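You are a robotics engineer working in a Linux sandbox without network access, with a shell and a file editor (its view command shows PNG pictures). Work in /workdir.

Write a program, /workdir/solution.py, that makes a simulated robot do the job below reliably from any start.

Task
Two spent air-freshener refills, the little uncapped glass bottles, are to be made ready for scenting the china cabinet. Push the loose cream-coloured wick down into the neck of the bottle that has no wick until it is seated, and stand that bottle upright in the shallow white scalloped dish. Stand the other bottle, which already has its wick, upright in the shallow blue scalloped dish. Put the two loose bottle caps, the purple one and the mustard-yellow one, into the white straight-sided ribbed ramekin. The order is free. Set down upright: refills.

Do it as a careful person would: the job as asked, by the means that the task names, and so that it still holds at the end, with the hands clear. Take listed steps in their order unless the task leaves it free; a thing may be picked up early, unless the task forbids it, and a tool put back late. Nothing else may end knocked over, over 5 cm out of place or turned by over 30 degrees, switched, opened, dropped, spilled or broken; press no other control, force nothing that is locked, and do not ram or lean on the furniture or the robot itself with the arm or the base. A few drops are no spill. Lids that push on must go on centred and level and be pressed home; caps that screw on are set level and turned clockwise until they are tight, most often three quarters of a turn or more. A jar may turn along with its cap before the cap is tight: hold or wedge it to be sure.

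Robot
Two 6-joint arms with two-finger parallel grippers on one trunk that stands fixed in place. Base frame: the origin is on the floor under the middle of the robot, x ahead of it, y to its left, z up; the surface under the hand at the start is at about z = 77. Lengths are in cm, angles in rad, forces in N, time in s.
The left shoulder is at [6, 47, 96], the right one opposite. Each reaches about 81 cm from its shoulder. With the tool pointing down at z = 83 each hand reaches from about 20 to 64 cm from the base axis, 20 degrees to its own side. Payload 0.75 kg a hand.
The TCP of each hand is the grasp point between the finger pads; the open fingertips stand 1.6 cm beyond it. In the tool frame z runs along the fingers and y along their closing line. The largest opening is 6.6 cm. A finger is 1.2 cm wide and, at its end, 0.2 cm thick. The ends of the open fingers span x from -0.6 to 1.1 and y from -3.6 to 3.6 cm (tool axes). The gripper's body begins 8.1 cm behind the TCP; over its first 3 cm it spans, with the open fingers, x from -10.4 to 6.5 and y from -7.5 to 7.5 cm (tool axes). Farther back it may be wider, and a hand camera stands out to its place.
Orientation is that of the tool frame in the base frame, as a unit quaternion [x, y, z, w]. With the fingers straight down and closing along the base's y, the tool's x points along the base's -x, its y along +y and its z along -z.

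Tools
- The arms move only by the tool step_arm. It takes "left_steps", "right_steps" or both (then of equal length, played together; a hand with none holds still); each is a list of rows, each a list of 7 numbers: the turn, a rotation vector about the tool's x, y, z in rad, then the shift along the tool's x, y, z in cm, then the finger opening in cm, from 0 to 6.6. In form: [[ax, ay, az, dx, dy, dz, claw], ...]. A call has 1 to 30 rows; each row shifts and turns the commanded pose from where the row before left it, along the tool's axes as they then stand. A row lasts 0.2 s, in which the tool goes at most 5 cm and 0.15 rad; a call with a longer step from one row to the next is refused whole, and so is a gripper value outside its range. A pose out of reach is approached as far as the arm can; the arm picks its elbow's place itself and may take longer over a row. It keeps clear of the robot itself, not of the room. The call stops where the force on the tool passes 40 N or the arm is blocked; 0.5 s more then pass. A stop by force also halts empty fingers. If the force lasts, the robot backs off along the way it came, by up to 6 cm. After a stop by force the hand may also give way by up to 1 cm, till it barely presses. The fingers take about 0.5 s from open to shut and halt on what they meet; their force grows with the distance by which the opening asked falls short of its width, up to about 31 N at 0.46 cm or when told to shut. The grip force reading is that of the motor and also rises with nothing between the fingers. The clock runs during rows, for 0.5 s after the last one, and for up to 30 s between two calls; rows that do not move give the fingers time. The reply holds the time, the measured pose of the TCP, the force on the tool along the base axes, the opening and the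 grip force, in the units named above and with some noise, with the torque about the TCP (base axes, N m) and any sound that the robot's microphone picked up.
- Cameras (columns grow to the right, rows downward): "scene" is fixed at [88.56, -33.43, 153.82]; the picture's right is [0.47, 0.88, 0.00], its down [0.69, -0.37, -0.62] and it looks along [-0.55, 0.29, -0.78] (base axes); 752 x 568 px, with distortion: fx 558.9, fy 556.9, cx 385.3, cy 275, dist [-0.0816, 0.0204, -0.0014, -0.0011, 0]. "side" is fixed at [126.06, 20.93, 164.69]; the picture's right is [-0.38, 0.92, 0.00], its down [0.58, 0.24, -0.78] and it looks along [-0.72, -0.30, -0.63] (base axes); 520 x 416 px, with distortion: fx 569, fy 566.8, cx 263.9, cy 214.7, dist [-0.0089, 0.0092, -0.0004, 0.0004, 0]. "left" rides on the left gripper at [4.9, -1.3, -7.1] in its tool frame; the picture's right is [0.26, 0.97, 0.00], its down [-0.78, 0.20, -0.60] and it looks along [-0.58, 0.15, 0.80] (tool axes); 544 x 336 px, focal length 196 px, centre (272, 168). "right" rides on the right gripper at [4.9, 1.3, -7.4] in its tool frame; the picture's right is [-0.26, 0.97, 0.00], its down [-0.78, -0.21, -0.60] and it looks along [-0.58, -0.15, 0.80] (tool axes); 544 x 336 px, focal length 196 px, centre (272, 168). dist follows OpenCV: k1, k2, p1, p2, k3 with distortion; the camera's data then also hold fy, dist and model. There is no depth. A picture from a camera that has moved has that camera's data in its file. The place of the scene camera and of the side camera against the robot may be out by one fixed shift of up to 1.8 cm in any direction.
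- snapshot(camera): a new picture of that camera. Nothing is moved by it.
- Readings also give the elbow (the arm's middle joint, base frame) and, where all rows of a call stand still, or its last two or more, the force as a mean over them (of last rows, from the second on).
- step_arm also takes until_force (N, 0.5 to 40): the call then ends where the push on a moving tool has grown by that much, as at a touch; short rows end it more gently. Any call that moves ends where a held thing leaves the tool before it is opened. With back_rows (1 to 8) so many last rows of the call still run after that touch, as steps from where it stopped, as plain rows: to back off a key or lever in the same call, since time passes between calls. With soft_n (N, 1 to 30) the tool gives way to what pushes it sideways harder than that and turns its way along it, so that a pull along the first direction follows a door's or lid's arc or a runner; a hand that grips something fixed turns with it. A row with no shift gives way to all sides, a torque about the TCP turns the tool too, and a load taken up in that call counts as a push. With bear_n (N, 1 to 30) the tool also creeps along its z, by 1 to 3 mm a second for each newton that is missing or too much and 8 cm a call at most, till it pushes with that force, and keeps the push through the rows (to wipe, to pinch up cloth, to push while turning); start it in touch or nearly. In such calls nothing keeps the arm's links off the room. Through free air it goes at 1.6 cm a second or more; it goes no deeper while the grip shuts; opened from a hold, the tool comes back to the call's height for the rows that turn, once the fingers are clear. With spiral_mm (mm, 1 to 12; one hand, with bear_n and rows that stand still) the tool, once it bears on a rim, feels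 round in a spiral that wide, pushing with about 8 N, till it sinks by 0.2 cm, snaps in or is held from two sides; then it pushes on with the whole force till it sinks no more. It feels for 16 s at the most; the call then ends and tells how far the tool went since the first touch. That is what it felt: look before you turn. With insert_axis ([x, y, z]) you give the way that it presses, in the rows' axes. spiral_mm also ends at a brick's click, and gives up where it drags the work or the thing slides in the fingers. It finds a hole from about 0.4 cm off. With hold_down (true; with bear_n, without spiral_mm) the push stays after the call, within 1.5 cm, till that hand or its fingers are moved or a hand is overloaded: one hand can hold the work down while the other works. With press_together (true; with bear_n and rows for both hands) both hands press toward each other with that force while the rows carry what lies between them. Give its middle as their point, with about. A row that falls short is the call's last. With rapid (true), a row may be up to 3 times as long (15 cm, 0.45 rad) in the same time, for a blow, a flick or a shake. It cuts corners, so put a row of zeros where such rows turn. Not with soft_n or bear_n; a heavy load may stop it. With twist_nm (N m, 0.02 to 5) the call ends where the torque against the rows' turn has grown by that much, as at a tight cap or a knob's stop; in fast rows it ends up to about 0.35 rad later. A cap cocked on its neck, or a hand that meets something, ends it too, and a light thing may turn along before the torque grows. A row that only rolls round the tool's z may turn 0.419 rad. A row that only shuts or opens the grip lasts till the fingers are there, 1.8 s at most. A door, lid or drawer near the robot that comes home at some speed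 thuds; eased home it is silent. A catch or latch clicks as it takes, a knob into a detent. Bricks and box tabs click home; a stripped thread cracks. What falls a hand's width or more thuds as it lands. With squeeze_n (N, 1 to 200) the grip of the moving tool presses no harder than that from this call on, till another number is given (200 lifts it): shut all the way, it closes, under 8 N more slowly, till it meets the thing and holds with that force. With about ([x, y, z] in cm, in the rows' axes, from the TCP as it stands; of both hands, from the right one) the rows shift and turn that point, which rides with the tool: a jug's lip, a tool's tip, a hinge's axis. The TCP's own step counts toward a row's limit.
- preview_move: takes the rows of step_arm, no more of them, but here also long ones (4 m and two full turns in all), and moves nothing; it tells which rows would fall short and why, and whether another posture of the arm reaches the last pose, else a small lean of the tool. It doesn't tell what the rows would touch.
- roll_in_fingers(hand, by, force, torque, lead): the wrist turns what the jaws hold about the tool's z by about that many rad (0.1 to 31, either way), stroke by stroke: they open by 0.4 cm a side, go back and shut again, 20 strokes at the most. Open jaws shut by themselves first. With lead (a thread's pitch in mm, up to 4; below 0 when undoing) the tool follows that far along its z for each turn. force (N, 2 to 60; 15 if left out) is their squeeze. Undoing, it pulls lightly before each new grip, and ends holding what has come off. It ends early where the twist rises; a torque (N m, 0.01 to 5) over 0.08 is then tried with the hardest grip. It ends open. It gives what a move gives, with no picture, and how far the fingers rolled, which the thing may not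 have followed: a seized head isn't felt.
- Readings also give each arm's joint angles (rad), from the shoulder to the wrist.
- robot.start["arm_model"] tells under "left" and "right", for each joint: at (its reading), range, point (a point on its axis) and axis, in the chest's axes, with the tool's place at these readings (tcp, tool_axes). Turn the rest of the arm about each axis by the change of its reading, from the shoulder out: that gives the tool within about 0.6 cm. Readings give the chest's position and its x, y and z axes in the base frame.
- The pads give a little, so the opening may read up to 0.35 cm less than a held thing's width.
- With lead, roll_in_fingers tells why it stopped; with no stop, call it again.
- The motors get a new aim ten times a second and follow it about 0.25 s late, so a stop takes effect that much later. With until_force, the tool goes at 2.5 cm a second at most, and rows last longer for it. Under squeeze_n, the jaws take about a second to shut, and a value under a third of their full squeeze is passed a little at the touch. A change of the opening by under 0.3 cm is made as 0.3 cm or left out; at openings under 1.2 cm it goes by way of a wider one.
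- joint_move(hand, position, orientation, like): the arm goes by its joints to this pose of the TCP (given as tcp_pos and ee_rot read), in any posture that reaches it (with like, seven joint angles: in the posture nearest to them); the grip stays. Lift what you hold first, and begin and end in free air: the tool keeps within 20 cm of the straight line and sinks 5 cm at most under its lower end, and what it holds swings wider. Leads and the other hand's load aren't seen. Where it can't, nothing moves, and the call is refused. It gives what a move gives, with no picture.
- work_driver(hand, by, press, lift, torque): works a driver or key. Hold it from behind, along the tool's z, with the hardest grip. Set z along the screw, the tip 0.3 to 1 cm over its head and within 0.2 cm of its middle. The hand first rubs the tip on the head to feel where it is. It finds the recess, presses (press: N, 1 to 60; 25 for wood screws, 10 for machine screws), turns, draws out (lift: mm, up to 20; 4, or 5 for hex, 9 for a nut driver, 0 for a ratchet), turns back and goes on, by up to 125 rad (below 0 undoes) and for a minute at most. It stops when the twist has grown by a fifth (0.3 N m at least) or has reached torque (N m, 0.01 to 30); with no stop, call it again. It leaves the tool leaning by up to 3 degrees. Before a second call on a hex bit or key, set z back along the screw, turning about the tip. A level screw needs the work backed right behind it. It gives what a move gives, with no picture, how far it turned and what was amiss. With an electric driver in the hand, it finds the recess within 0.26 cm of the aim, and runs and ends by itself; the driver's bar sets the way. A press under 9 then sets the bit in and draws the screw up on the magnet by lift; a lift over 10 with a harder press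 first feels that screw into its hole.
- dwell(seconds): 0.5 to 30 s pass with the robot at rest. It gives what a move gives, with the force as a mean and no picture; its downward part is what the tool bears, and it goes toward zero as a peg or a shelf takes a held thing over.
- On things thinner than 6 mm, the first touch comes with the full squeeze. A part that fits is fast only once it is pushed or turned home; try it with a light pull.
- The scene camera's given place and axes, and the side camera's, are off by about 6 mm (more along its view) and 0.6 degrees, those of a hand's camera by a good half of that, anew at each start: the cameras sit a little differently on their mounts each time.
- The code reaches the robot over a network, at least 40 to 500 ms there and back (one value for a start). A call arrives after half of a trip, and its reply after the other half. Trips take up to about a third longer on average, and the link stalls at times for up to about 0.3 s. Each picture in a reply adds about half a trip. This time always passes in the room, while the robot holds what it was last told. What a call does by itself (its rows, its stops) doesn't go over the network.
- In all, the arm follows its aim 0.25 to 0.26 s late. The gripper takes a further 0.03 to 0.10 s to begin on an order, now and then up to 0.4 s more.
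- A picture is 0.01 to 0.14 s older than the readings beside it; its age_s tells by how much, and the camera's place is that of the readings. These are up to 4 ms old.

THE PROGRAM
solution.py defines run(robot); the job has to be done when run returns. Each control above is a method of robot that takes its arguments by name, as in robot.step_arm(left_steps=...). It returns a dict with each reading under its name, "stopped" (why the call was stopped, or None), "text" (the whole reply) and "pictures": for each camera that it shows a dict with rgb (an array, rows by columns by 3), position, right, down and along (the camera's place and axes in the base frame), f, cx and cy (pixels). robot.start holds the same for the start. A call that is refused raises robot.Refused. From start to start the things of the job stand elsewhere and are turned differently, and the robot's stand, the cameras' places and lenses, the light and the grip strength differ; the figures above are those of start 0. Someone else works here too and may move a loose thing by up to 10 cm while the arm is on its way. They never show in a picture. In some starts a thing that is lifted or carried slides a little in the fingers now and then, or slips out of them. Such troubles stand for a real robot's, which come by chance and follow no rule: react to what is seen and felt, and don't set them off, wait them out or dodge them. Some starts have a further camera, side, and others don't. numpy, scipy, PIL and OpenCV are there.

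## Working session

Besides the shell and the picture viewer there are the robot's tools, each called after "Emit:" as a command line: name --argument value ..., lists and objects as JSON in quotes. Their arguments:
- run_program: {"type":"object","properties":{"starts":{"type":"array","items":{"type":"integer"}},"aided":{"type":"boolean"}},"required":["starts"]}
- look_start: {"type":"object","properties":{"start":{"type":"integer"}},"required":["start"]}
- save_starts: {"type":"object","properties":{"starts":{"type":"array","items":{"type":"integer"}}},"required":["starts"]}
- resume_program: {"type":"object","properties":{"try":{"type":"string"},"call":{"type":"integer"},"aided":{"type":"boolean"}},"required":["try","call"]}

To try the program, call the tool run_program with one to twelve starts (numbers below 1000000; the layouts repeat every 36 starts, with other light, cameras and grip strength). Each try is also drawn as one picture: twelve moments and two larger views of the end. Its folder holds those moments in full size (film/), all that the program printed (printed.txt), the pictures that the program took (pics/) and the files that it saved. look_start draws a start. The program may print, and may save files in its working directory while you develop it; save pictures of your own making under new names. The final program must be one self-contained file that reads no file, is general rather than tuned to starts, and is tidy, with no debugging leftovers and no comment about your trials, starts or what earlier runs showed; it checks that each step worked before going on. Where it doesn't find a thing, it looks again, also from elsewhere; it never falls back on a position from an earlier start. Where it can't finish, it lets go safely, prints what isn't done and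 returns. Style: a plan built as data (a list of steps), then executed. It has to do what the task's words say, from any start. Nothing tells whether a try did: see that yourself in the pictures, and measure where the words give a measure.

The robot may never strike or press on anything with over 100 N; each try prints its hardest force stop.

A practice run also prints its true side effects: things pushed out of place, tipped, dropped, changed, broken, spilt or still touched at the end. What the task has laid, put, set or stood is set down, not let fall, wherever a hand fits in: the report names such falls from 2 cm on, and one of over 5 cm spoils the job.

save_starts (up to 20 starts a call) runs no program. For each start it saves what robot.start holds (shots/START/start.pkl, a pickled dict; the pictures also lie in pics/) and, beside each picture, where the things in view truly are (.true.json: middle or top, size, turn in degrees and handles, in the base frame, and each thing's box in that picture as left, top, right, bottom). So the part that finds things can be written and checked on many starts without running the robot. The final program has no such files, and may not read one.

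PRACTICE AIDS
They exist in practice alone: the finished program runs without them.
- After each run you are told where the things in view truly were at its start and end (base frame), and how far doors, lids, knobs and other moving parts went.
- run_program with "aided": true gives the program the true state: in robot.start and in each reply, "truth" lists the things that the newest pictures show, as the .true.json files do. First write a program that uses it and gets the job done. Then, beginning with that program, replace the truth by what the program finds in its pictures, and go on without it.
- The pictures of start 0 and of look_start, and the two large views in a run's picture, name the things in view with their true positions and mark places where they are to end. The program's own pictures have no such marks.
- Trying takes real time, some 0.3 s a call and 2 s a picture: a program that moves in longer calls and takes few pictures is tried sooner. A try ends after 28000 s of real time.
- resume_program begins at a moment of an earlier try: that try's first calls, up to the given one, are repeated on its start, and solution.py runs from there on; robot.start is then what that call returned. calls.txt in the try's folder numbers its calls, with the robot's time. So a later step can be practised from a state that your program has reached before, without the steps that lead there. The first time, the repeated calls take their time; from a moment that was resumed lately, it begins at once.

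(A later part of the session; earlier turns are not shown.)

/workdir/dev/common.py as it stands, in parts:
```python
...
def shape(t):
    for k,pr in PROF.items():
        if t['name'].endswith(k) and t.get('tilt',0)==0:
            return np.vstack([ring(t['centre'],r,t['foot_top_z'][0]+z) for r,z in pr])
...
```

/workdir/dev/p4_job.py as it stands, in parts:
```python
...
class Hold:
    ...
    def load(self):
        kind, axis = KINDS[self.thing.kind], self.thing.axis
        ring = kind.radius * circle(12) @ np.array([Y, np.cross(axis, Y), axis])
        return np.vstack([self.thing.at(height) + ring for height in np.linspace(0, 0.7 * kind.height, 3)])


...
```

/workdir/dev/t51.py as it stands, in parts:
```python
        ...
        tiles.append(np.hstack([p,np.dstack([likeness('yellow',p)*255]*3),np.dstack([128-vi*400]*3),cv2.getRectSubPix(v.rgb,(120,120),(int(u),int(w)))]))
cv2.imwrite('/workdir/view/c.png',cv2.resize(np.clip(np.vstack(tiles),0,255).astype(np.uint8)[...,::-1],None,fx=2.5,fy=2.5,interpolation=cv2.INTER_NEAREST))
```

Emit:
run_program --starts '[382,383,384,385,386,387,388,389,390,391,392,393]'

```text
start 382: the program ran to its end; ended at 736 s after 476 calls; force stops 0; side effects: none; picture: runs/037_start382/film.png
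truly, at the start (base frame, cm): vanilla refill bottle middle [37.4, -36.6, 80.0], turned -63.0 degrees; white scent dish middle [56.2, -9.9, 78.0], turned -87.0 degrees; lavender refill bottle middle [46.0, -14.0, 80.0], turned -180.0 degrees; blue scent dish middle [39.2, 12.1, 78.0], turned 58.0 degrees; lavender refill cap middle [27.0, -18.9, 79.0], turned -42.0 degrees; ramekin middle [55.2, 3.0, 79.3], turned 175.0 degrees; vanilla refill cap middle [58.8, -21.9, 79.0], turned 38.0 degrees; lavender wick middle [46.0, -14.0, 81.5], turned -180.0 degrees; vanilla wick middle [39.0, -20.0, 77.3], turned -180.0 degrees; polish lid middle [70.0, -4.0, 80.3], turned -90.0 degrees; polishing sponge middle [68.5, 10.0, 78.6]; silver polish tub middle [70.0, -4.0, 78.8], turned -90.0 degrees; serving spoon middle [56.0, 37.0, 78.1], turned -92.0 degrees
truly, at the end (base frame, cm): vanilla refill bottle middle [56.4, -9.4, 80.4], turned 0.0 degrees; white scent dish middle [56.2, -9.9, 78.0], turned -87.0 degrees; lavender refill bottle middle [39.3, 12.4, 80.4], turned 150.0 degrees; blue scent dish middle [39.2, 12.1, 78.0], turned 58.0 degrees; lavender refill cap middle [56.1, 4.8, 79.8], turned -93.0 degrees; ramekin middle [54.8, 3.0, 79.3], turned 174.0 degrees; vanilla refill cap middle [53.9, 2.3, 79.8], turned 24.0 degrees; warmer switch middle [56.5, -58.1, 79.3], turned to -12.0 degrees (shut -12.0, open 12.0); serving spoon middle [56.0, 37.0, 78.1], turned -92.0 degrees; lavender wick middle [39.3, 12.4, 81.9], turned 150.0 degrees; candle warmer middle [63.2, -58.0, 78.7], turned 180.0 degrees
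truly, parts that move: warmer switch turns from -12 (shut) to 12 (open) degrees: -12 at the start, -12 to -12 on the way, -12 at the end
Done: put the purple cap into the ramekin.
Done: put the yellow cap into the ramekin.
Done: stand the bottle that had its wick in the blue dish.
Done: seat the loose wick in the bare bottle.
Done: stand the other bottle in the white dish.

start 383: the program ran to its end; ended at 1013 s after 660 calls; force stops 0; side effects: none; picture: runs/037_start383/film.png
truly, at the start (base frame, cm): vanilla refill bottle middle [57.1, -28.4, 80.0], turned 154.0 degrees; white scent dish middle [56.9, -14.5, 78.0], turned 72.0 degrees; lavender refill bottle middle [46.0, -14.0, 80.0], turned 180.0 degrees; blue scent dish middle [36.3, -3.6, 78.0], turned -70.0 degrees; lavender refill cap middle [30.9, -20.5, 79.0], turned 109.0 degrees; ramekin middle [56.7, 8.3, 79.3], turned -17.0 degrees; vanilla refill cap middle [54.9, -38.8, 79.0], turned 31.0 degrees; lavender wick middle [46.0, -14.0, 81.5], turned 180.0 degrees; vanilla wick middle [39.0, -20.0, 77.3], turned 180.0 degrees
truly, at the end (base frame, cm): vanilla refill bottle middle [57.2, -13.6, 80.4], turned -38.0 degrees; white scent dish middle [56.7, -14.1, 78.0], turned 69.0 degrees; lavender refill bottle middle [36.4, -3.5, 80.4], turned 139.0 degrees; blue scent dish middle [36.3, -3.6, 78.0], turned -70.0 degrees; lavender refill cap middle [56.9, 7.2, 79.8], turned 74.0 degrees; ramekin middle [56.4, 8.9, 79.3], turned -15.0 degrees; vanilla refill cap middle [55.7, 10.0, 79.8], turned 46.0 degrees; warmer switch middle [56.5, -58.1, 79.3], turned to -12.0 degrees (shut -12.0, open 12.0); serving spoon middle [56.0, 37.0, 78.1], turned -92.0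 degrees
truly, parts that move: warmer switch turns from -12 (shut) to 12 (open) degrees: -12 at the start, -12 to -12 on the way, -12 at the end; lamp button slides from 0 (shut) to 4 (open) mm: -0 at the start, -0 to -0 on the way, -0 at the end; refill drawer slides from 0 (shut) to 280 (open) mm: 0 at the start, 0 to 0 on the way, 0 at the end
Trouble: the right arm was stopped: stopped in row 9 (right hand): the held thing left the tool; the commanded pose is now the measured one.
Trouble: the bare bottle is not in the hand.
Done: put the purple cap into the ramekin.
Done: put the yellow cap into the ramekin.
Done: stand the bottle that had its wick in the blue dish.
Done: seat the loose wick in the bare bottle.
Done: stand the other bottle in the white dish.

start 384: the program ran to its end; ended at 981 s after 491 calls; force stops 0; side effects: none; picture: runs/037_start384/film.png
truly, at the start (base frame, cm): vanilla refill bottle middle [60.2, -35.1, 80.0], turned -126.0 degrees; white scent dish middle [65.4, -16.5, 78.0], turned 176.0 degrees; lavender refill bottle middle [51.0, -14.0, 80.0], turned -180.0 degrees; blue scent dish middle [39.6, 6.8, 78.0], turned 66.0 degrees; lavender refill cap middle [43.2, -11.3, 79.0], turned 72.0 degrees; ramekin middle [63.2, 12.0, 79.3], turned 83.0 degrees; vanilla refill cap middle [50.5, -25.1, 79.0], turned -47.0 degrees; lavender wick middle [51.0, -14.0, 81.5], turned -180.0 degrees; vanilla wick middle [44.0, -20.0, 77.3], turned -180.0 degrees; serving spoon middle [61.0, 37.0, 78.1], turned -92.0 degrees; polishing sponge middle [73.5, 10.0, 78.6]
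truly, at the end (base frame, cm): vanilla refill bottle middle [65.8, -16.3, 80.4], turned -153.0 degrees; white scent dish middle [65.4, -16.5, 78.0], turned 176.0 degrees; lavender refill bottle middle [39.7, 7.1, 80.4], turned -176.0 degrees; blue scent dish middle [39.6, 6.8, 78.0], turned 66.0 degrees; lavender refill cap middle [65.0, 11.6, 79.8], turned 96.0 degrees; ramekin middle [63.0, 12.4, 79.3], turned 82.0 degrees; vanilla refill cap middle [62.3, 12.9, 79.8], turned 39.0 degrees; warmer switch middle [61.5, -58.1, 79.3], turned to -12.0 degrees (shut -12.0, open 12.0)
truly, parts that move: warmer switch turns from -12 (shut) to 12 (open) degrees: -12 at the start, -12 to -12 on the way, -12 at the end; refill drawer slides from 0 (shut) to 280 (open) mm: 0 at the start, 0 to 0 on the way, 0 at the end; cloth drawer slides from 0 (shut) to 280 (open) mm: 0 at the start, 0 to 0 on the way, 0 at the end; lamp button slides from 0 (shut) to 4 (open) mm: -0 at the start, -0 to -0 on the way, -0 at the end
Done: put the purple cap into the ramekin.
Done: put the yellow cap into the ramekin.
Done: stand the bottle that had its wick in the blue dish.
Done: seat the loose wick in the bare bottle.
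Done: stand the other bottle in the white dish.

start 385: the program ran to its end; ended at 572 s after 397 calls; force stops 0; side effects: none; picture: runs/037_start385/film.png
truly, at the start (base frame, cm): vanilla refill bottle middle [50.1, -40.3, 80.0], turned -38.0 degrees; white scent dish middle [50.6, -16.9, 78.0], turned 172.0 degrees; lavender refill bottle middle [41.0, -19.0, 80.0], turned -180.0 degrees; blue scent dish middle [33.8, -5.5, 78.0], turned -176.0 degrees; lavender refill cap middle [24.3, -18.2, 79.0], turned -138.0 degrees; ramekin middle [49.9, -4.1, 79.3], turned 164.0 degrees; vanilla refill cap middle [50.9, -27.9, 79.0], turned 16.0 degrees; warmer switch middle [51.5, -63.1, 79.3], turned to -12.0 degrees (shut -12.0, open 12.0); vanilla wick middle [34.0, -25.0, 77.3], turned -180.0 degrees; serving spoon middle [51.0, 32.0, 78.1], turned -92.0 degrees; lavender wick middle [41.0, -19.0, 81.5], turned -180.0 degrees; candle warmer middle [58.2, -63.0, 78.7], turned 180.0 degrees; white linen napkin middle [63.8, 64.9, 77.1], its own corners [[81.7, 81.9, 77.3], [49.0, 82.3, 77.1], [47.3, 49.8, 77.1], [80.0, 49.3, 77.1]], 100% lying open; yellow polishing cloth middle [68.9, 32.0, 77.3], its own corners [[78.9, 44.2, 77.4], [57.7, 42.3, 77.4], [59.5, 21.0, 77.3], [80.6, 22.8, 77.4]], 100% lying open
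truly, at the end (base frame, cm): vanilla refill bottle middle [50.8, -16.5, 80.4], turned -12.0 degrees; white scent dish middle [50.6, -16.9, 78.0], turned 172.0 degrees; lavender refill bottle middle [34.1, -5.2, 80.4], turned -160.0 degrees; blue scent dish middle [33.7, -5.4, 78.0], turned -176.0 degrees; lavender refill cap middle [50.7, -2.7, 79.8], turned 170.0 degrees; ramekin middle [49.5, -4.2, 79.3], turned 163.0 degrees; vanilla refill cap middle [48.7, -4.8, 79.8], turned 0.0 degrees; warmer switch middle [51.5, -63.1, 79.3], turned to -12.0 degrees (shut -12.0, open 12.0); serving spoon middle [51.0, 32.0, 78.1], turned -92.0 degrees; candle warmer middle [58.2, -63.0, 78.7], turned 180.0 degrees; vanilla wick middle [50.8, -16.5, 81.9], turned 107.0 degrees
truly, parts that move: warmer switch turns from -12 (shut) to 12 (open) degrees: -12 at the start, -12 to -12 on the way, -12 at the end
Done: put the purple cap into the ramekin.
Done: put the yellow cap into the ramekin.
Done: stand the bottle that had its wick in the blue dish.
Done: seat the loose wick in the bare bottle.
Done: stand the other bottle in the white dish.

start 386: the program ran to its end; ended at 706 s after 441 calls; force stops 0; side effects: none; picture: runs/037_start386/film.png
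truly, at the start (base frame, cm): vanilla refill bottle middle [40.9, -31.1, 80.0], turned 92.0 degrees; white scent dish middle [63.4, -23.7, 78.0], turned 125.0 degrees; lavender refill bottle middle [41.0, -14.0, 80.0], turned 180.0 degrees; blue scent dish middle [32.8, 1.7, 78.0], turned 105.0 degrees; lavender refill cap middle [41.5, -18.9, 79.0], turned -108.0 degrees; ramekin middle [50.8, -0.7, 79.3], turned -16.0 degrees; vanilla refill cap middle [57.6, -37.0, 79.0], turned -105.0 degrees; lavender wick middle [41.0, -14.0, 81.5], turned 180.0 degrees; vanilla wick middle [34.0, -20.0, 77.3], turned 180.0 degrees; polish lid middle [65.0, -4.0, 80.3], turned -90.0 degrees; polishing sponge middle [63.5, 10.0, 78.6]; warmer switch middle [51.5, -58.1, 79.3], turned to -12.0 degrees (shut -12.0, open 12.0); silver polish tub middle [65.0, -4.0, 78.8], turned -90.0 degrees; candle warmer middle [58.2, -58.0, 78.7], turned 180.0 degrees; serving spoon middle [51.0, 37.0, 78.1], turned -92.0 degrees
truly, at the end (base frame, cm): vanilla refill bottle middle [64.0, -23.6, 80.4], turned 42.0 degrees; white scent dish middle [63.4, -23.7, 78.0], turned 125.0 degrees; lavender refill bottle middle [32.9, 2.0, 80.4], turned -159.0 degrees; blue scent dish middle [32.8, 1.7, 78.0], turned 106.0 degrees; lavender refill cap middle [52.2, -0.3, 79.8], turned -148.0 degrees; ramekin middle [50.7, -1.2, 79.3], turned -13.0 degrees; vanilla refill cap middle [50.6, -2.4, 79.8], turned -1.0 degrees; warmer switch middle [51.5, -58.1, 79.3], turned to -12.0 degrees (shut -12.0, open 12.0); serving spoon middle [51.0, 37.0, 78.1], turned -92.0 degrees; candle warmer middle [58.2, -58.0, 78.7], turned 180.0 degrees
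truly, parts that move: warmer switch turns from -12 (shut) to 12 (open) degrees: -12 at the start, -12 to -12 on the way, -12 at the end; lamp button slides from 0 (shut) to 4 (open) mm: -0 at the start, -0 to -0 on the way, -0 at the end
Done: put the purple cap into the ramekin.
Done: put the yellow cap into the ramekin.
Done: stand the bottle that had its wick in the blue dish.
Done: seat the loose wick in the bare bottle.
Done: stand the other bottle in the white dish.

start 387: the program ran to its end; ended at 791 s after 525 calls; force stops 0; side effects: none; picture: runs/037_start387/film.png
truly, at the start (base frame, cm): vanilla refill bottle middle [62.9, -39.4, 80.0], turned 130.0 degrees; white scent dish middle [61.9, -10.5, 78.0], turned -92.0 degrees; lavender refill bottle middle [51.0, -14.0, 80.0], turned 180.0 degrees; blue scent dish middle [35.6, 8.2, 78.0], turned -108.0 degrees; lavender refill cap middle [37.8, -22.5, 79.0], turned -70.0 degrees; ramekin middle [60.4, 14.8, 79.3], turned 85.0 degrees; vanilla refill cap middle [67.2, -22.7, 79.0], turned -158.0 degrees; tall silver jug middle [-3.4, -89.3, 103.4], turned 20.0 degrees; lavender wick middle [51.0, -14.0, 81.5], turned 180.0 degrees; vanilla wick middle [44.0, -20.0, 77.3], turned 180.0 degrees; polish lid middle [75.0, -4.0, 80.3], turned -90.0 degrees; polishing sponge middle [73.5, 10.0, 78.6]
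truly, at the end (base frame, cm): vanilla refill bottle middle [62.2, -10.4, 80.4], turned -169.0 degrees; white scent dish middle [61.9, -10.5, 78.0], turned -92.0 degrees; lavender refill bottle middle [35.8, 8.5, 80.4], turned -137.0 degrees; blue scent dish middle [35.6, 8.2, 78.0], turned -108.0 degrees; lavender refill cap middle [58.9, 15.9, 79.8], turned -25.0 degrees; ramekin middle [59.9, 15.2, 79.3], turned 85.0 degrees; vanilla refill cap middle [61.5, 14.7, 79.8], turned -63.0 degrees; warmer switch middle [61.5, -58.1, 79.3], turned to -12.0 degrees (shut -12.0, open 12.0); serving spoon middle [61.0, 37.0, 78.1], turned -92.0 degrees; lavender wick middle [35.8, 8.5, 81.9], turned -137.0 degrees
truly, parts that move: warmer switch turns from -12 (shut) to 12 (open) degrees: -12 at the start, -12 to -12 on the way, -12 at the end; refill drawer slides from 0 (shut) to 280 (open) mm: 0 at the start, 0 to 0 on the way, 0 at the end; lamp button slides from 0 (shut) to 4 (open) mm: -0 at the start, -0 to -0 on the way, -0 at the end
Done: put the purple cap into the ramekin.
Done: put the yellow cap into the ramekin.
Done: stand the bottle that had its wick in the blue dish.
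Done: seat the loose wick in the bare bottle.
Done: stand the other bottle in the white dish.

start 388: the program ran to its end; ended at 1205 s after 728 calls; force stops 0; side effects: none; picture: runs/037_start388/film.png
truly, at the start (base frame, cm): vanilla refill bottle middle [44.4, -25.4, 80.0], turned 30.0 degrees; white scent dish middle [57.1, -14.0, 78.0], turned -160.0 degrees; lavender refill bottle middle [46.0, -14.0, 80.0], turned -180.0 degrees; blue scent dish middle [29.8, -0.3, 78.0], turned -170.0 degrees; lavender refill cap middle [39.2, -9.6, 79.0], turned 70.0 degrees; ramekin middle [55.3, -0.8, 79.3], turned 5.0 degrees; vanilla refill cap middle [68.2, -32.8, 79.0], turned -10.0 degrees; lavender wick middle [46.0, -14.0, 81.5], turned -180.0 degrees; vanilla wick middle [39.0, -20.0, 77.3], turned -180.0 degrees; warmer switch middle [56.5, -58.1, 79.3], turned to -12.0 degrees (shut -12.0, open 12.0); polishing sponge middle [68.5, 10.0, 78.6]; serving spoon middle [56.0, 37.0, 78.1], turned -92.0 degrees; polish lid middle [70.0, -4.0, 80.3], turned -90.0 degrees; silver polish tub middle [70.0, -4.0, 78.8], turned -90.0 degrees; candle warmer middle [63.2, -58.0, 78.7], turned 180.0 degrees
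truly, at the end (base frame, cm): vanilla refill bottle middle [58.8, -20.2, 80.4], turned 27.0 degrees; white scent dish middle [58.2, -20.2, 78.0], turned -161.0 degrees; lavender refill bottle middle [30.3, 0.4, 80.4], turned 136.0 degrees; blue scent dish middle [29.8, -0.3, 78.0], turned -170.0 degrees; lavender refill cap middle [56.4, 0.6, 79.8], turned 118.0 degrees; ramekin middle [55.0, -1.0, 79.3], turned 6.0 degrees; vanilla refill cap middle [54.5, -1.6, 79.8], turned -9.0 degrees; warmer switch middle [56.5, -58.1, 79.3], turned to -12.0 degrees (shut -12.0, open 12.0); serving spoon middle [56.0, 37.0, 78.1], turned -92.0 degrees; candle warmer middle [63.2, -58.0, 78.7], turned 180.0 degrees
truly, parts that move: warmer switch turns from -12 (shut) to 12 (open) degrees: -12 at the start, -12 to -12 on the way, -12 at the end
Trouble: the right arm was stopped: stopped in row 4 (right hand): the held thing left the tool; the commanded pose is now the measured one.
Trouble: the wicked bottle is not in the hand.
Trouble: the right hand cannot get at the wicked bottle.
Trouble: the right hand cannot get at the wicked bottle.
Done: put the purple cap into the ramekin.
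Done: put the yellow cap into the ramekin.
Done: stand the bottle that had its wick in the blue dish.
Done: seat the loose wick in the bare bottle.
Done: stand the other bottle in the white dish.

start 389: the program ran to its end; ended at 925 s after 603 calls; force stops 0; side effects: none; picture: runs/037_start389/film.png
truly, at the start (base frame, cm): vanilla refill bottle middle [37.9, -36.6, 80.0], turned -45.0 degrees; white scent dish middle [63.9, -23.0, 78.0], turned -85.0 degrees; lavender refill bottle middle [41.0, -14.0, 80.0], turned 180.0 degrees; blue scent dish middle [28.7, 3.3, 78.0], turned -38.0 degrees; lavender refill cap middle [24.7, -11.7, 79.0], turned -83.0 degrees; ramekin middle [51.4, 1.8, 79.3], turned -66.0 degrees; vanilla refill cap middle [48.4, -34.3, 79.0], turned 103.0 degrees; lavender wick middle [41.0, -14.0, 81.5], turned 180.0 degrees; vanilla wick middle [34.0, -20.0, 77.3], turned 180.0 degrees; polish lid middle [65.0, -4.0, 80.3], turned -90.0 degrees; warmer switch middle [51.5, -58.1, 79.3], turned to -12.0 degrees (shut -12.0, open 12.0); polishing sponge middle [63.5, 10.0, 78.6]; silver polish tub middle [65.0, -4.0, 78.8], turned -90.0 degrees; serving spoon middle [51.0, 37.0, 78.1], turned -92.0 degrees; candle warmer middle [58.2, -58.0, 78.7], turned 180.0 degrees
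truly, at the end (base frame, cm): vanilla refill bottle middle [64.3, -22.9, 80.4], turned -84.0 degrees; white scent dish middle [63.9, -23.0, 78.0], turned -85.0 degrees; lavender refill bottle middle [29.0, 3.5, 80.4], turned -154.0 degrees; blue scent dish middle [28.7, 3.3, 78.0], turned -38.0 degrees; lavender refill cap middle [53.2, 2.8, 79.8], turned -126.0 degrees; ramekin middle [51.4, 1.5, 79.3], turned -65.0 degrees; vanilla refill cap middle [50.5, 0.3, 79.8], turned 82.0 degrees; warmer switch middle [51.5, -58.1, 79.3], turned to -12.0 degrees (shut -12.0, open 12.0); serving spoon middle [51.0, 37.0, 78.1], turned -92.0 degrees; candle warmer middle [58.2, -58.0, 78.7], turned 180.0 degrees
truly, parts that move: warmer switch turns from -12 (shut) to 12 (open) degrees: -12 at the start, -12 to -12 on the way, -12 at the end; lamp button slides from 0 (shut) to 4 (open) mm: -0 at the start, -0 to -0 on the way, -0 at the end
Trouble: the left hand cannot get at the purple cap.
Done: put the purple cap into the ramekin.
Done: put the yellow cap into the ramekin.
Done: stand the bottle that had its wick in the blue dish.
Done: seat the loose wick in the bare bottle.
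Done: stand the other bottle in the white dish.

start 390: the program ran to its end; ended at 635 s after 393 calls; force stops 0; side effects: none; picture: runs/037_start390/film.png
truly, at the start (base frame, cm): vanilla refill bottle middle [42.8, -24.8, 80.0], turned 62.0 degrees; white scent dish middle [55.4, -25.3, 78.0], turned 51.0 degrees; lavender refill bottle middle [41.0, -14.0, 80.0], turned -180.0 degrees; blue scent dish middle [30.9, -1.0, 78.0], turned 116.0 degrees; lavender refill cap middle [26.3, -17.5, 79.0], turned -177.0 degrees; ramekin middle [40.5, 12.5, 79.3], turned -84.0 degrees; vanilla refill cap middle [46.8, -36.6, 79.0], turned 42.0 degrees; lavender wick middle [41.0, -14.0, 81.5], turned -180.0 degrees; vanilla wick middle [34.0, -20.0, 77.3], turned -180.0 degrees; polish lid middle [65.0, -4.0, 80.3], turned -90.0 degrees; polishing sponge middle [63.5, 10.0, 78.6]; silver polish tub middle [65.0, -4.0, 78.8], turned -90.0 degrees; warmer switch middle [51.5, -58.1, 79.3], turned to -12.0 degrees (shut -12.0, open 12.0); serving spoon middle [51.0, 37.0, 78.1], turned -92.0 degrees; candle warmer middle [58.2, -58.0, 78.7], turned 180.0 degrees; fig candle lid middle [78.0, -42.0, 84.7], turned -95.0 degrees
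truly, at the end (base frame, cm): vanilla refill bottle middle [55.9, -25.3, 80.4], turned 55.0 degrees; white scent dish middle [55.4, -25.3, 78.0], turned 51.0 degrees; lavender refill bottle middle [31.1, -0.7, 80.4], turned -161.0 degrees; blue scent dish middle [30.9, -1.0, 78.0], turned 116.0 degrees; lavender refill cap middle [41.4, 13.7, 79.8], turned 129.0 degrees; ramekin middle [40.3, 12.2, 79.3], turned -85.0 degrees; vanilla refill cap middle [39.5, 11.1, 79.8], turned 138.0 degrees; warmer switch middle [51.5, -58.1, 79.3], turned to -12.0 degrees (shut -12.0, open 12.0); serving spoon middle [51.0, 37.0, 78.1], turned -92.0 degrees; vanilla wick middle [55.9, -25.3, 81.9], turned 175.0 degrees; candle warmer middle [58.2, -58.0, 78.7], turned 180.0 degrees
truly, parts that move: warmer switch turns from -12 (shut) to 12 (open) degrees: -12 at the start, -12 to -12 on the way, -12 at the end; lamp button slides from 0 (shut) to 4 (open) mm: -0 at the start, -0 to -0 on the way, -0 at the end
Done: put the purple cap into the ramekin.
Done: put the yellow cap into the ramekin.
Done: stand the bottle that had its wick in the blue dish.
Done: seat the loose wick in the bare bottle.
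Done: stand the other bottle in the white dish.

start 391: the program ran to its end; ended at 750 s after 486 calls; force stops 0; side effects: none; picture: runs/037_start391/film.png
truly, at the start (base frame, cm): vanilla refill bottle middle [32.4, -30.7, 80.0], turned 24.0 degrees; white scent dish middle [66.2, -18.8, 78.0], turned 170.0 degrees; lavender refill bottle middle [41.0, -14.0, 80.0], turned -180.0 degrees; blue scent dish middle [27.6, 5.3, 78.0], turned 74.0 degrees; lavender refill cap middle [38.9, -6.1, 79.0], turned -43.0 degrees; ramekin middle [41.2, 12.3, 79.3], turned -109.0 degrees; vanilla refill cap middle [42.1, -28.5, 79.0], turned 27.0 degrees; lavender wick middle [41.0, -14.0, 81.5], turned -180.0 degrees; vanilla wick middle [34.0, -20.0, 77.3], turned -180.0 degrees; warmer switch middle [51.5, -58.1, 79.3], turned to -12.0 degrees (shut -12.0, open 12.0); polish lid middle [65.0, -4.0, 80.3], turned -90.0 degrees; polishing sponge middle [63.5, 10.0, 78.6]; silver polish tub middle [65.0, -4.0, 78.8], turned -90.0 degrees; candle warmer middle [58.2, -58.0, 78.7], turned 180.0 degrees
truly, at the end (base frame, cm): vanilla refill bottle middle [66.6, -18.7, 80.4], turned -42.0 degrees; white scent dish middle [66.2, -18.8, 78.0], turned 170.0 degrees; lavender refill bottle middle [27.9, 5.5, 80.4], turned -151.0 degrees; blue scent dish middle [27.6, 5.3, 78.0], turned 74.0 degrees; lavender refill cap middle [42.6, 11.1, 79.8], turned -29.0 degrees; ramekin middle [41.3, 12.6, 79.3], turned -109.0 degrees; vanilla refill cap middle [41.5, 14.8, 79.8], turned 34.0 degrees; warmer switch middle [51.5, -58.1, 79.3], turned to -12.0 degrees (shut -12.0, open 12.0); serving spoon middle [51.0, 37.0, 78.1], turned -92.0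 degrees; candle warmer middle [58.2, -58.0, 78.7], turned 180.0 degrees
truly, parts that move: warmer switch turns from -12 (shut) to 12 (open) degrees: -12 at the start, -12 to -12 on the way, -12 at the end; lamp button slides from 0 (shut) to 4 (open) mm: -0 at the start, -0 to -0 on the way, -0 at the end
Done: put the purple cap into the ramekin.
Done: put the yellow cap into the ramekin.
Done: stand the bottle that had its wick in the blue dish.
Done: seat the loose wick in the bare bottle.
Done: stand the other bottle in the white dish.

start 392: the program ran to its end; ended at 795 s after 492 calls; force stops 0; side effects: none; picture: runs/037_start392/film.png
truly, at the start (base frame, cm): vanilla refill bottle middle [37.4, -29.7, 80.0], turned 128.0 degrees; white scent dish middle [69.3, -20.5, 78.0], turned 170.0 degrees; lavender refill bottle middle [46.0, -14.0, 80.0], turned -180.0 degrees; blue scent dish middle [40.3, 6.9, 78.0], turned -103.0 degrees; lavender refill cap middle [30.3, 1.9, 79.0], turned -47.0 degrees; ramekin middle [56.7, 6.1, 79.3], turned 52.0 degrees; vanilla refill cap middle [65.5, -32.4, 79.0], turned 113.0 degrees; lavender wick middle [46.0, -14.0, 81.5], turned -180.0 degrees; vanilla wick middle [39.0, -20.0, 77.3], turned -180.0 degrees; polishing sponge middle [68.5, 10.0, 78.6]; polish lid middle [70.0, -4.0, 80.3], turned -90.0 degrees; silver polish tub middle [70.0, -4.0, 78.8], turned -90.0 degrees; serving spoon middle [56.0, 37.0, 78.1], turned -92.0 degrees
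truly, at the end (base frame, cm): vanilla refill bottle middle [69.1, -20.3, 80.4], turned 63.0 degrees; white scent dish middle [69.3, -20.5, 78.0], turned 170.0 degrees; lavender refill bottle middle [40.7, 7.0, 80.4], turned 120.0 degrees; blue scent dish middle [40.3, 6.9, 78.0], turned -103.0 degrees; lavender refill cap middle [58.2, 5.2, 79.8], turned -83.0 degrees; ramekin middle [56.4, 6.2, 79.3], turned 52.0 degrees; vanilla refill cap middle [55.6, 6.4, 79.8], turned -99.0 degrees; warmer switch middle [56.5, -58.1, 79.3], turned to -12.0 degrees (shut -12.0, open 12.0); serving spoon middle [56.0, 37.0, 78.1], turned -92.0 degrees; candle warmer middle [63.2, -58.0, 78.7], turned 180.0 degrees
truly, parts that move: warmer switch turns from -12 (shut) to 12 (open) degrees: -12 at the start, -12 to -12 on the way, -12 at the end
Done: put the purple cap into the ramekin.
Done: put the yellow cap into the ramekin.
Done: stand the bottle that had its wick in the blue dish.
Done: seat the loose wick in the bare bottle.
Done: stand the other bottle in the white dish.

start 393: the program ran to its end; ended at 820 s after 549 calls; force stops 0; side effects: none; picture: runs/037_start393/film.png
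truly, at the start (base frame, cm): vanilla refill bottle middle [60.4, -37.6, 80.0], turned 139.0 degrees; white scent dish middle [60.5, -18.8, 78.0], turned -153.0 degrees; lavender refill bottle middle [46.0, -14.0, 80.0], turned 180.0 degrees; blue scent dish middle [38.0, 3.0, 78.0], turned 161.0 degrees; lavender refill cap middle [31.4, -8.1, 79.0], turned 74.0 degrees; ramekin middle [53.2, 12.1, 79.3], turned 88.0 degrees; vanilla refill cap middle [67.2, -33.0, 79.0], turned -84.0 degrees; lavender wick middle [46.0, -14.0, 81.5], turned 180.0 degrees; vanilla wick middle [39.0, -20.0, 77.3], turned 180.0 degrees
truly, at the end (base frame, cm): vanilla refill bottle middle [60.7, -18.3, 80.4], turned 173.0 degrees; white scent dish middle [60.5, -18.8, 78.0], turned -153.0 degrees; lavender refill bottle middle [38.0, 3.4, 80.4], turned 171.0 degrees; blue scent dish middle [38.0, 3.0, 78.0], turned 161.0 degrees; lavender refill cap middle [54.8, 11.7, 79.8], turned 104.0 degrees; ramekin middle [52.9, 12.6, 79.3], turned 91.0 degrees; vanilla refill cap middle [52.1, 13.3, 79.8], turned -50.0 degrees; warmer switch middle [56.5, -58.1, 79.3], turned to -12.0 degrees (shut -12.0, open 12.0); serving spoon middle [56.0, 37.0, 78.1], turned -92.0 degrees; candle warmer middle [63.2, -58.0, 78.7], turned 180.0 degrees
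truly, parts that move: warmer switch turns from -12 (shut) to 12 (open) degrees: -12 at the start, -12 to -12 on the way, -12 at the end; lamp button slides from 0 (shut) to 4 (open) mm: -0 at the start, -0 to -0 on the way, -0 at the end
Done: put the purple cap into the ramekin.
Done: put the yellow cap into the ramekin.
Done: stand the bottle that had its wick in the blue dish.
Done: seat the loose wick in the bare bottle.
Done: stand the other bottle in the white dish.
```

```bash
cd /workdir; cmp solution.py dev/final_a.py && echo same; ls runs/037_start383 runs/037_start383/film; ls runs/037_start383/pics | tail -6; ls runs/037_start383/pics | wc -l; head -5 runs/037_start383/calls.txt | cut -c1-200; grep -n -i "left the tool\|thud\|snap\b" runs/037_start38[38]/calls.txt | cut -c1-220 | head
```

```text
same
runs/037_start383:
calls.txt
film
film.png
pics
printed.txt
solution.py

runs/037_start383/film:
00_0s.png
01_44s.png
02_67s.png
03_135s.png
04_174s.png
05_251s.png
06_316s.png
07_435s.png
08_541s.png
09_748s.png
10_887s.png
11_1013s.png
704_right.json
704_right.png
707_right.json
707_right.png
710_right.json
710_right.png
216
1 5.6 s step_arm
2 6.7 s step_arm
3 8.9 s step_arm
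4 9.9 s dwell
5 10.1 s snapshot
```

View /workdir/runs/037_start388/film.png

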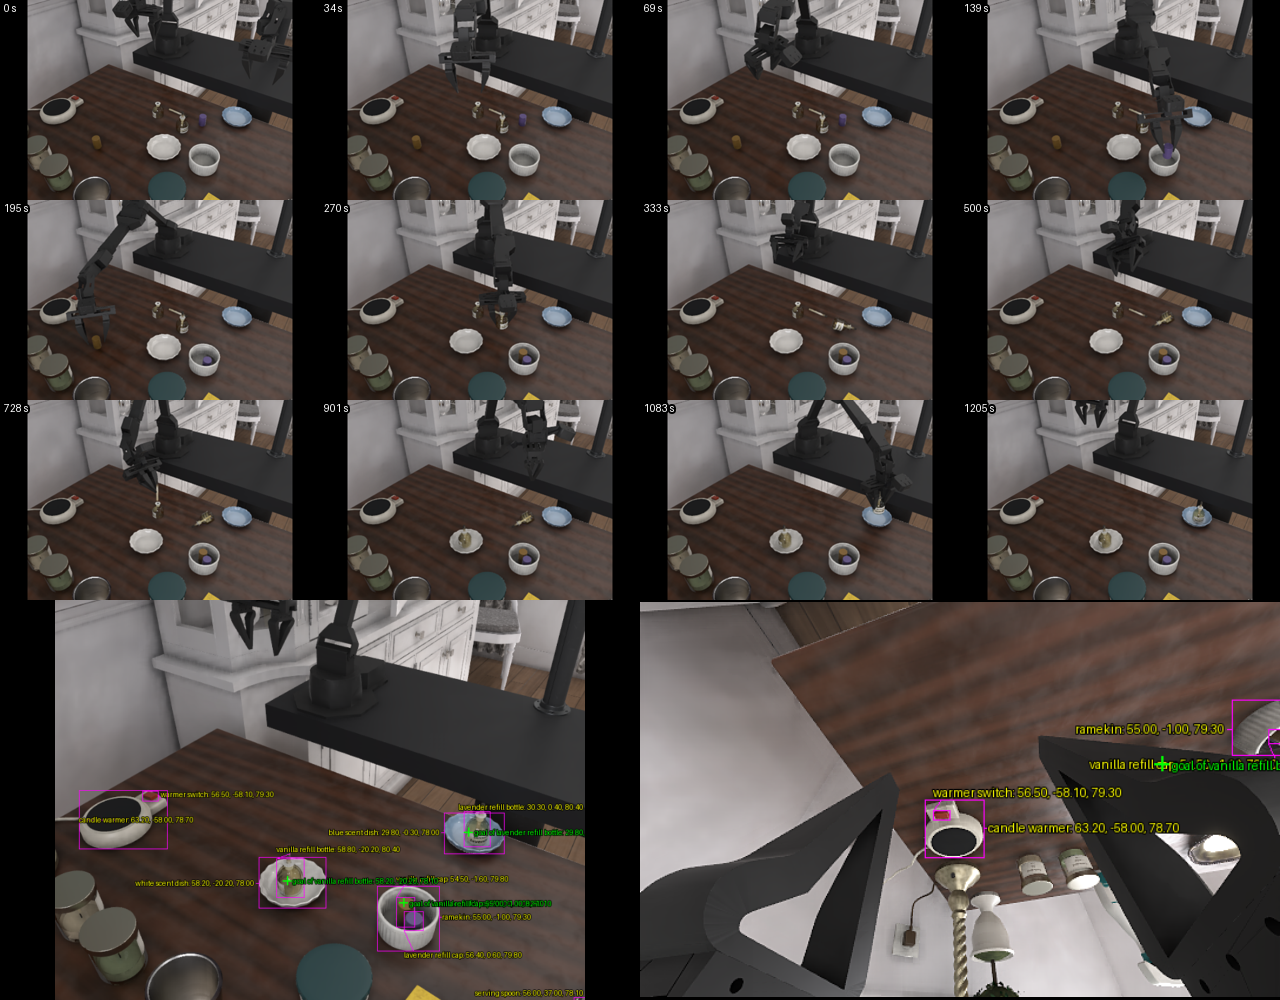

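```bash
cd /workdir/dev; cat > t57.py <<'EOF'
"""end of unaided tries: side-on crops of both bottles from the last tour, with marks at the seated wick's height"""
import sys,glob,json,re,numpy as np,cv2
from sol import *
import sol as S
from replay import Replay
rows=[]
for run in sys.argv[1:]:
    fs=sorted(glob.glob(f'/workdir/runs/{run}/pics/*_right.png'),key=lambda f:int(f.split('/')[-1].split('_')[0]))[-14:]
    V=[]
    for f in fs:
        d=json.load(open(f[:-3]+'json')); 
        if not V and not rows: print(d)
        V.append((d,cv2.imread(f)))
    break
EOF
python t57.py 037_start383; ./build.sh p1_vision.py p2_arm.py p3_plan.py p4_job.py rec.py
```

```text
{'position': [39.41, -30.6, 113.07], 'right': [0.3543, 0.9283, -0.1131], 'down': [0.935, -0.3533, 0.029], 'along': [-0.0131, -0.1161, -0.9932], 'f': 196.3, 'cx': 272.0, 'cy': 168.0, 'age_s': 0.042}
1973 ../solution.py
```

Emit:
run_program --starts '[388,383,389]' --aided true

```text
start 388: the program ran to its end; ended at 620 s after 394 calls; force stops 0; side effects: none; picture: runs/038_start388/film.png
truly, at the start (base frame, cm): vanilla refill bottle middle [44.4, -25.4, 80.0], turned 30.0 degrees; white scent dish middle [57.1, -14.0, 78.0], turned -160.0 degrees; lavender refill bottle middle [46.0, -14.0, 80.0], turned -180.0 degrees; blue scent dish middle [29.8, -0.3, 78.0], turned -170.0 degrees; lavender refill cap middle [39.2, -9.6, 79.0], turned 70.0 degrees; ramekin middle [55.3, -0.8, 79.3], turned 5.0 degrees; vanilla refill cap middle [68.2, -32.8, 79.0], turned -10.0 degrees; lavender wick middle [46.0, -14.0, 81.5], turned -180.0 degrees; vanilla wick middle [39.0, -20.0, 77.3], turned -180.0 degrees; warmer switch middle [56.5, -58.1, 79.3], turned to -12.0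 degrees (shut -12.0, open 12.0); polishing sponge middle [68.5, 10.0, 78.6]; serving spoon middle [56.0, 37.0, 78.1], turned -92.0 degrees; polish lid middle [70.0, -4.0, 80.3], turned -90.0 degrees; silver polish tub middle [70.0, -4.0, 78.8], turned -90.0 degrees; candle warmer middle [63.2, -58.0, 78.7], turned 180.0 degrees
truly, at the end (base frame, cm): vanilla refill bottle middle [57.5, -13.9, 80.4], turned -7.0 degrees; white scent dish middle [57.1, -14.0, 78.0], turned -160.0 degrees; lavender refill bottle middle [30.2, -0.1, 80.4], turned -153.0 degrees; blue scent dish middle [29.8, -0.3, 78.0], turned -170.0 degrees; lavender refill cap middle [56.8, 0.2, 79.8], turned 116.0 degrees; ramekin middle [55.2, -1.0, 79.3], turned 2.0 degrees; vanilla refill cap middle [54.3, -1.7, 79.8], turned 17.0 degrees; warmer switch middle [56.5, -58.1, 79.3], turned to -12.0 degrees (shut -12.0, open 12.0); serving spoon middle [56.0, 37.0, 78.1], turned -92.0 degrees; candle warmer middle [63.2, -58.0, 78.7], turned 180.0 degrees
truly, parts that move: warmer switch turns from -12 (shut) to 12 (open) degrees: -12 at the start, -12 to -12 on the way, -12 at the end
Done: put the purple cap into the ramekin.
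Done: put the yellow cap into the ramekin.
Done: stand the bottle that had its wick in the blue dish.
Done: seat the loose wick in the bare bottle.
Done: stand the other bottle in the white dish.

start 383: the program ran to its end; ended at 852 s after 578 calls; force stops 0; side effects: none; picture: runs/038_start383/film.png
truly, at the start (base frame, cm): vanilla refill bottle middle [57.1, -28.4, 80.0], turned 154.0 degrees; white scent dish middle [56.9, -14.5, 78.0], turned 72.0 degrees; lavender refill bottle middle [46.0, -14.0, 80.0], turned 180.0 degrees; blue scent dish middle [36.3, -3.6, 78.0], turned -70.0 degrees; lavender refill cap middle [30.9, -20.5, 79.0], turned 109.0 degrees; ramekin middle [56.7, 8.3, 79.3], turned -17.0 degrees; vanilla refill cap middle [54.9, -38.8, 79.0], turned 31.0 degrees; lavender wick middle [46.0, -14.0, 81.5], turned 180.0 degrees; vanilla wick middle [39.0, -20.0, 77.3], turned 180.0 degrees
truly, at the end (base frame, cm): vanilla refill bottle middle [57.0, -14.1, 80.4], turned -179.0 degrees; white scent dish middle [56.9, -14.5, 78.0], turned 72.0 degrees; lavender refill bottle middle [36.5, -3.0, 80.4], turned -161.0 degrees; blue scent dish middle [36.3, -3.6, 78.0], turned -70.0 degrees; lavender refill cap middle [57.1, 6.3, 79.8], turned 76.0 degrees; ramekin middle [56.4, 8.2, 79.3], turned -12.0 degrees; vanilla refill cap middle [55.5, 8.8, 79.8], turned 61.0 degrees; warmer switch middle [56.5, -58.1, 79.3], turned to -12.0 degrees (shut -12.0, open 12.0); serving spoon middle [56.0, 37.0, 78.1], turned -92.0 degrees
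truly, parts that move: warmer switch turns from -12 (shut) to 12 (open) degrees: -12 at the start, -12 to -12 on the way, -12 at the end; lamp button slides from 0 (shut) to 4 (open) mm: -0 at the start, -0 to -0 on the way, -0 at the end; refill drawer slides from 0 (shut) to 280 (open) mm: 0 at the start, 0 to 0 on the way, 0 at the end
Done: put the purple cap into the ramekin.
Done: put the yellow cap into the ramekin.
Done: stand the bottle that had its wick in the blue dish.
Done: seat the loose wick in the bare bottle.
Done: stand the other bottle in the white dish.

start 389: the program ran to its end; ended at 730 s after 487 calls; force stops 0; side effects: none; picture: runs/038_start389/film.png
truly, at the start (base frame, cm): vanilla refill bottle middle [37.9, -36.6, 80.0], turned -45.0 degrees; white scent dish middle [63.9, -23.0, 78.0], turned -85.0 degrees; lavender refill bottle middle [41.0, -14.0, 80.0], turned 180.0 degrees; blue scent dish middle [28.7, 3.3, 78.0], turned -38.0 degrees; lavender refill cap middle [24.7, -11.7, 79.0], turned -83.0 degrees; ramekin middle [51.4, 1.8, 79.3], turned -66.0 degrees; vanilla refill cap middle [48.4, -34.3, 79.0], turned 103.0 degrees; lavender wick middle [41.0, -14.0, 81.5], turned 180.0 degrees; vanilla wick middle [34.0, -20.0, 77.3], turned 180.0 degrees; polish lid middle [65.0, -4.0, 80.3], turned -90.0 degrees; warmer switch middle [51.5, -58.1, 79.3], turned to -12.0 degrees (shut -12.0, open 12.0); polishing sponge middle [63.5, 10.0, 78.6]; silver polish tub middle [65.0, -4.0, 78.8], turned -90.0 degrees; serving spoon middle [51.0, 37.0, 78.1], turned -92.0 degrees; candle warmer middle [58.2, -58.0, 78.7], turned 180.0 degrees
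truly, at the end (base frame, cm): vanilla refill bottle middle [64.0, -22.9, 80.4], turned 0.0 degrees; white scent dish middle [63.9, -23.0, 78.0], turned -85.0 degrees; lavender refill bottle middle [29.0, 3.5, 80.4], turned -156.0 degrees; blue scent dish middle [28.7, 3.3, 78.0], turned -38.0 degrees; lavender refill cap middle [53.0, 0.4, 79.8], turned -20.0 degrees; ramekin middle [51.1, 1.7, 79.3], turned -66.0 degrees; vanilla refill cap middle [49.6, 1.4, 79.8], turned 46.0 degrees; warmer switch middle [51.5, -58.1, 79.3], turned to -12.0 degrees (shut -12.0, open 12.0); serving spoon middle [51.0, 37.0, 78.1], turned -92.0 degrees; candle warmer middle [58.2, -58.0, 78.7], turned 180.0 degrees
truly, parts that move: warmer switch turns from -12 (shut) to 12 (open) degrees: -12 at the start, -12 to -12 on the way, -12 at the end; lamp button slides from 0 (shut) to 4 (open) mm: -0 at the start, -0 to -0 on the way, -0 at the end
Done: put the purple cap into the ramekin.
Done: put the yellow cap into the ramekin.
Done: stand the bottle that had its wick in the blue dish.
Done: seat the loose wick in the bare bottle.
Done: stand the other bottle in the white dish.
```

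```bash
cd /workdir/dev; cp final_a.py ../solution.py; cat > sheet.py <<'EOF'
"""contact sheet of a try's own pictures between two times: sheet.py run t0 t1 [every] [scale]"""
import sys,glob,cv2,numpy as np
run,t0,t1=sys.argv[1],float(sys.argv[2]),float(sys.argv[3]); ev=int(sys.argv[4]) if len(sys.argv)>4 else 1; sc=float(sys.argv[5]) if len(sys.argv)>5 else 0.6
calls=[l.split() for l in open(f'/workdir/runs/{run}/calls.txt')]; snaps=[(int(c[0]),float(c[1])) for c in calls if c[3]=='snapshot']
fs=sorted((f for f in glob.glob(f'/workdir/runs/{run}/pics/*.png') if not f.split('/')[-1].startswith('000')),key=lambda f:int(f.split('/')[-1].split('_')[0]))
print(len(fs),len(snaps)); T=[]
for (n,t),f in list(zip(snaps,fs)):
    if t0<=t<=t1:
        im=cv2.resize(cv2.imread(f),None,fx=sc,fy=sc,interpolation=cv2.INTER_AREA); cv2.putText(im,f'{n} {t:.0f}s {f.split("_")[-1][0]}',(3,14),0,0.5,(0,255,255),1); T.append(im)
T=T[::ev]; w=int(1400//T[0].shape[1]); T+=[T[0]*0]*(-len(T)%w)
cv2.imwrite('/workdir/view/c.png',np.vstack([np.hstack(T[i:i+w]) for i in range(0,len(T),w)]))
EOF
python sheet.py 037_start388 170 300
```

```text
121 121
```

View /workdir/view/c.png

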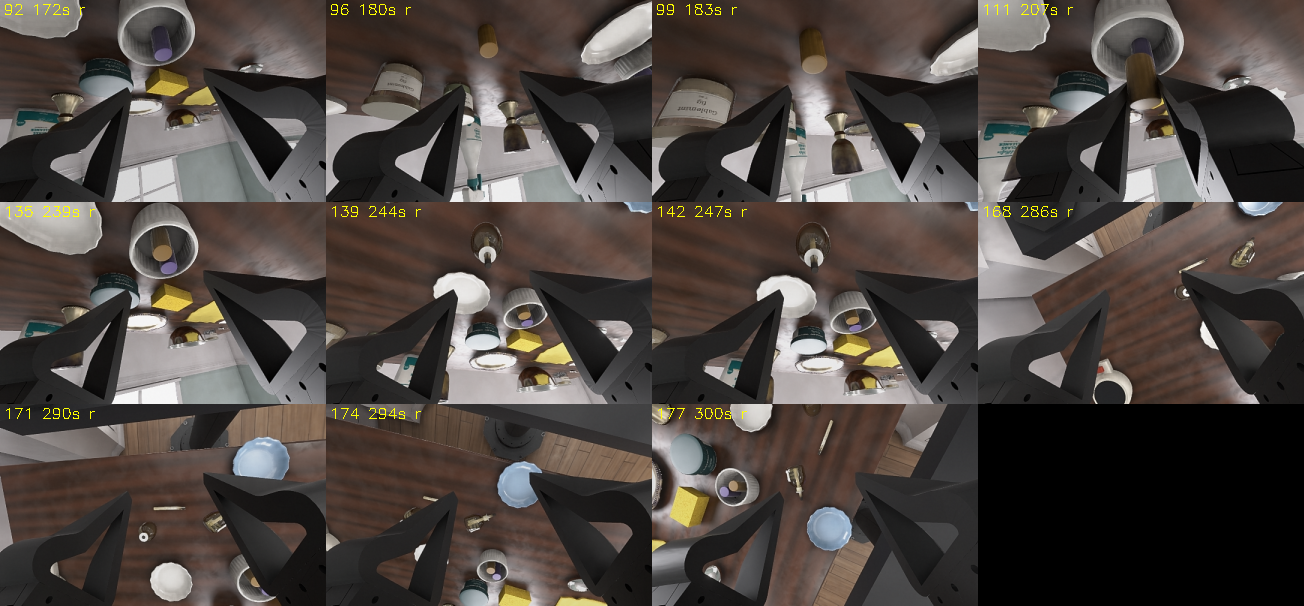

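```bash
cd /workdir/dev; awk '$4=="snapshot"{printf "%s:%d ",$1,$2}' ../runs/037_start388/calls.txt; echo; cat > sheet2.py <<'EOF'
import sys,glob,cv2,numpy as np
run=sys.argv[1]; want=list(map(int,sys.argv[2:]))
calls=[l.split() for l in open(f'/workdir/runs/{run}/calls.txt')]; snaps=[(int(c[0]),float(c[1])) for c in calls if c[3]=='snapshot']
fs=sorted((f for f in glob.glob(f'/workdir/runs/{run}/pics/*.png') if not f.split('/')[-1].startswith('000')),key=lambda f:int(f.split('/')[-1].split('_')[0]))
T=[]
for (n,t),f in zip(snaps,fs):
    if any(a<=n<=b for a,b in zip(want[::2],want[1::2])):
        im=cv2.resize(cv2.imread(f),None,fx=.6,fy=.6,interpolation=cv2.INTER_AREA); cv2.putText(im,f'{n} {t:.0f}s {f.split("_")[-1][0]}',(3,14),0,0.5,(0,255,255),1); T.append(im)
T+=[T[0]*0]*(-len(T)%4)
cv2.imwrite('/workdir/view/c.png',np.vstack([np.hstack(T[i:i+4]) for i in range(0,len(T),4)]))
EOF
python sheet.py 037_start388 345 640 1 0.42
```

```text
5:10 8:14 11:18 14:24 17:27 20:31 23:35 26:39 29:43 35:52 38:57 43:65 46:70 49:73 53:112 56:115 68:139 92:171 96:180 99:183 111:206 135:239 139:244 142:246 168:286 171:290 174:294 177:299 180:303 183:307 186:311 189:315 192:319 198:328 201:333 206:341 209:346 212:349 216:385 219:389 231:412 246:433 254:445 258:450 266:462 269:466 272:469 275:475 278:479 281:483 284:487 287:491 290:494 296:504 299:509 304:517 307:522 310:525 314:562 317:566 336:588 340:594 360:622 364:627 367:633 384:654 388:664 391:669 394:672 398:680 412:695 417:705 431:720 436:729 449:743 465:764 486:795 490:801 493:803 510:831 526:852 534:863 538:871 546:883 549:887 552:891 555:897 558:900 561:904 564:908 567:912 570:916 576:925 579:931 584:938 587:943 590:946 594:983 597:989 611:1017 625:1034 633:1047 637:1054 640:1056 657:1083 671:1101 679:1111 683:1119 686:1123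 689:1127 692:1133 695:1137 698:1140 701:1144 704:1149 707:1152 713:1162 716:1167 721:1174 724:1180 727:1183 
121 121
```

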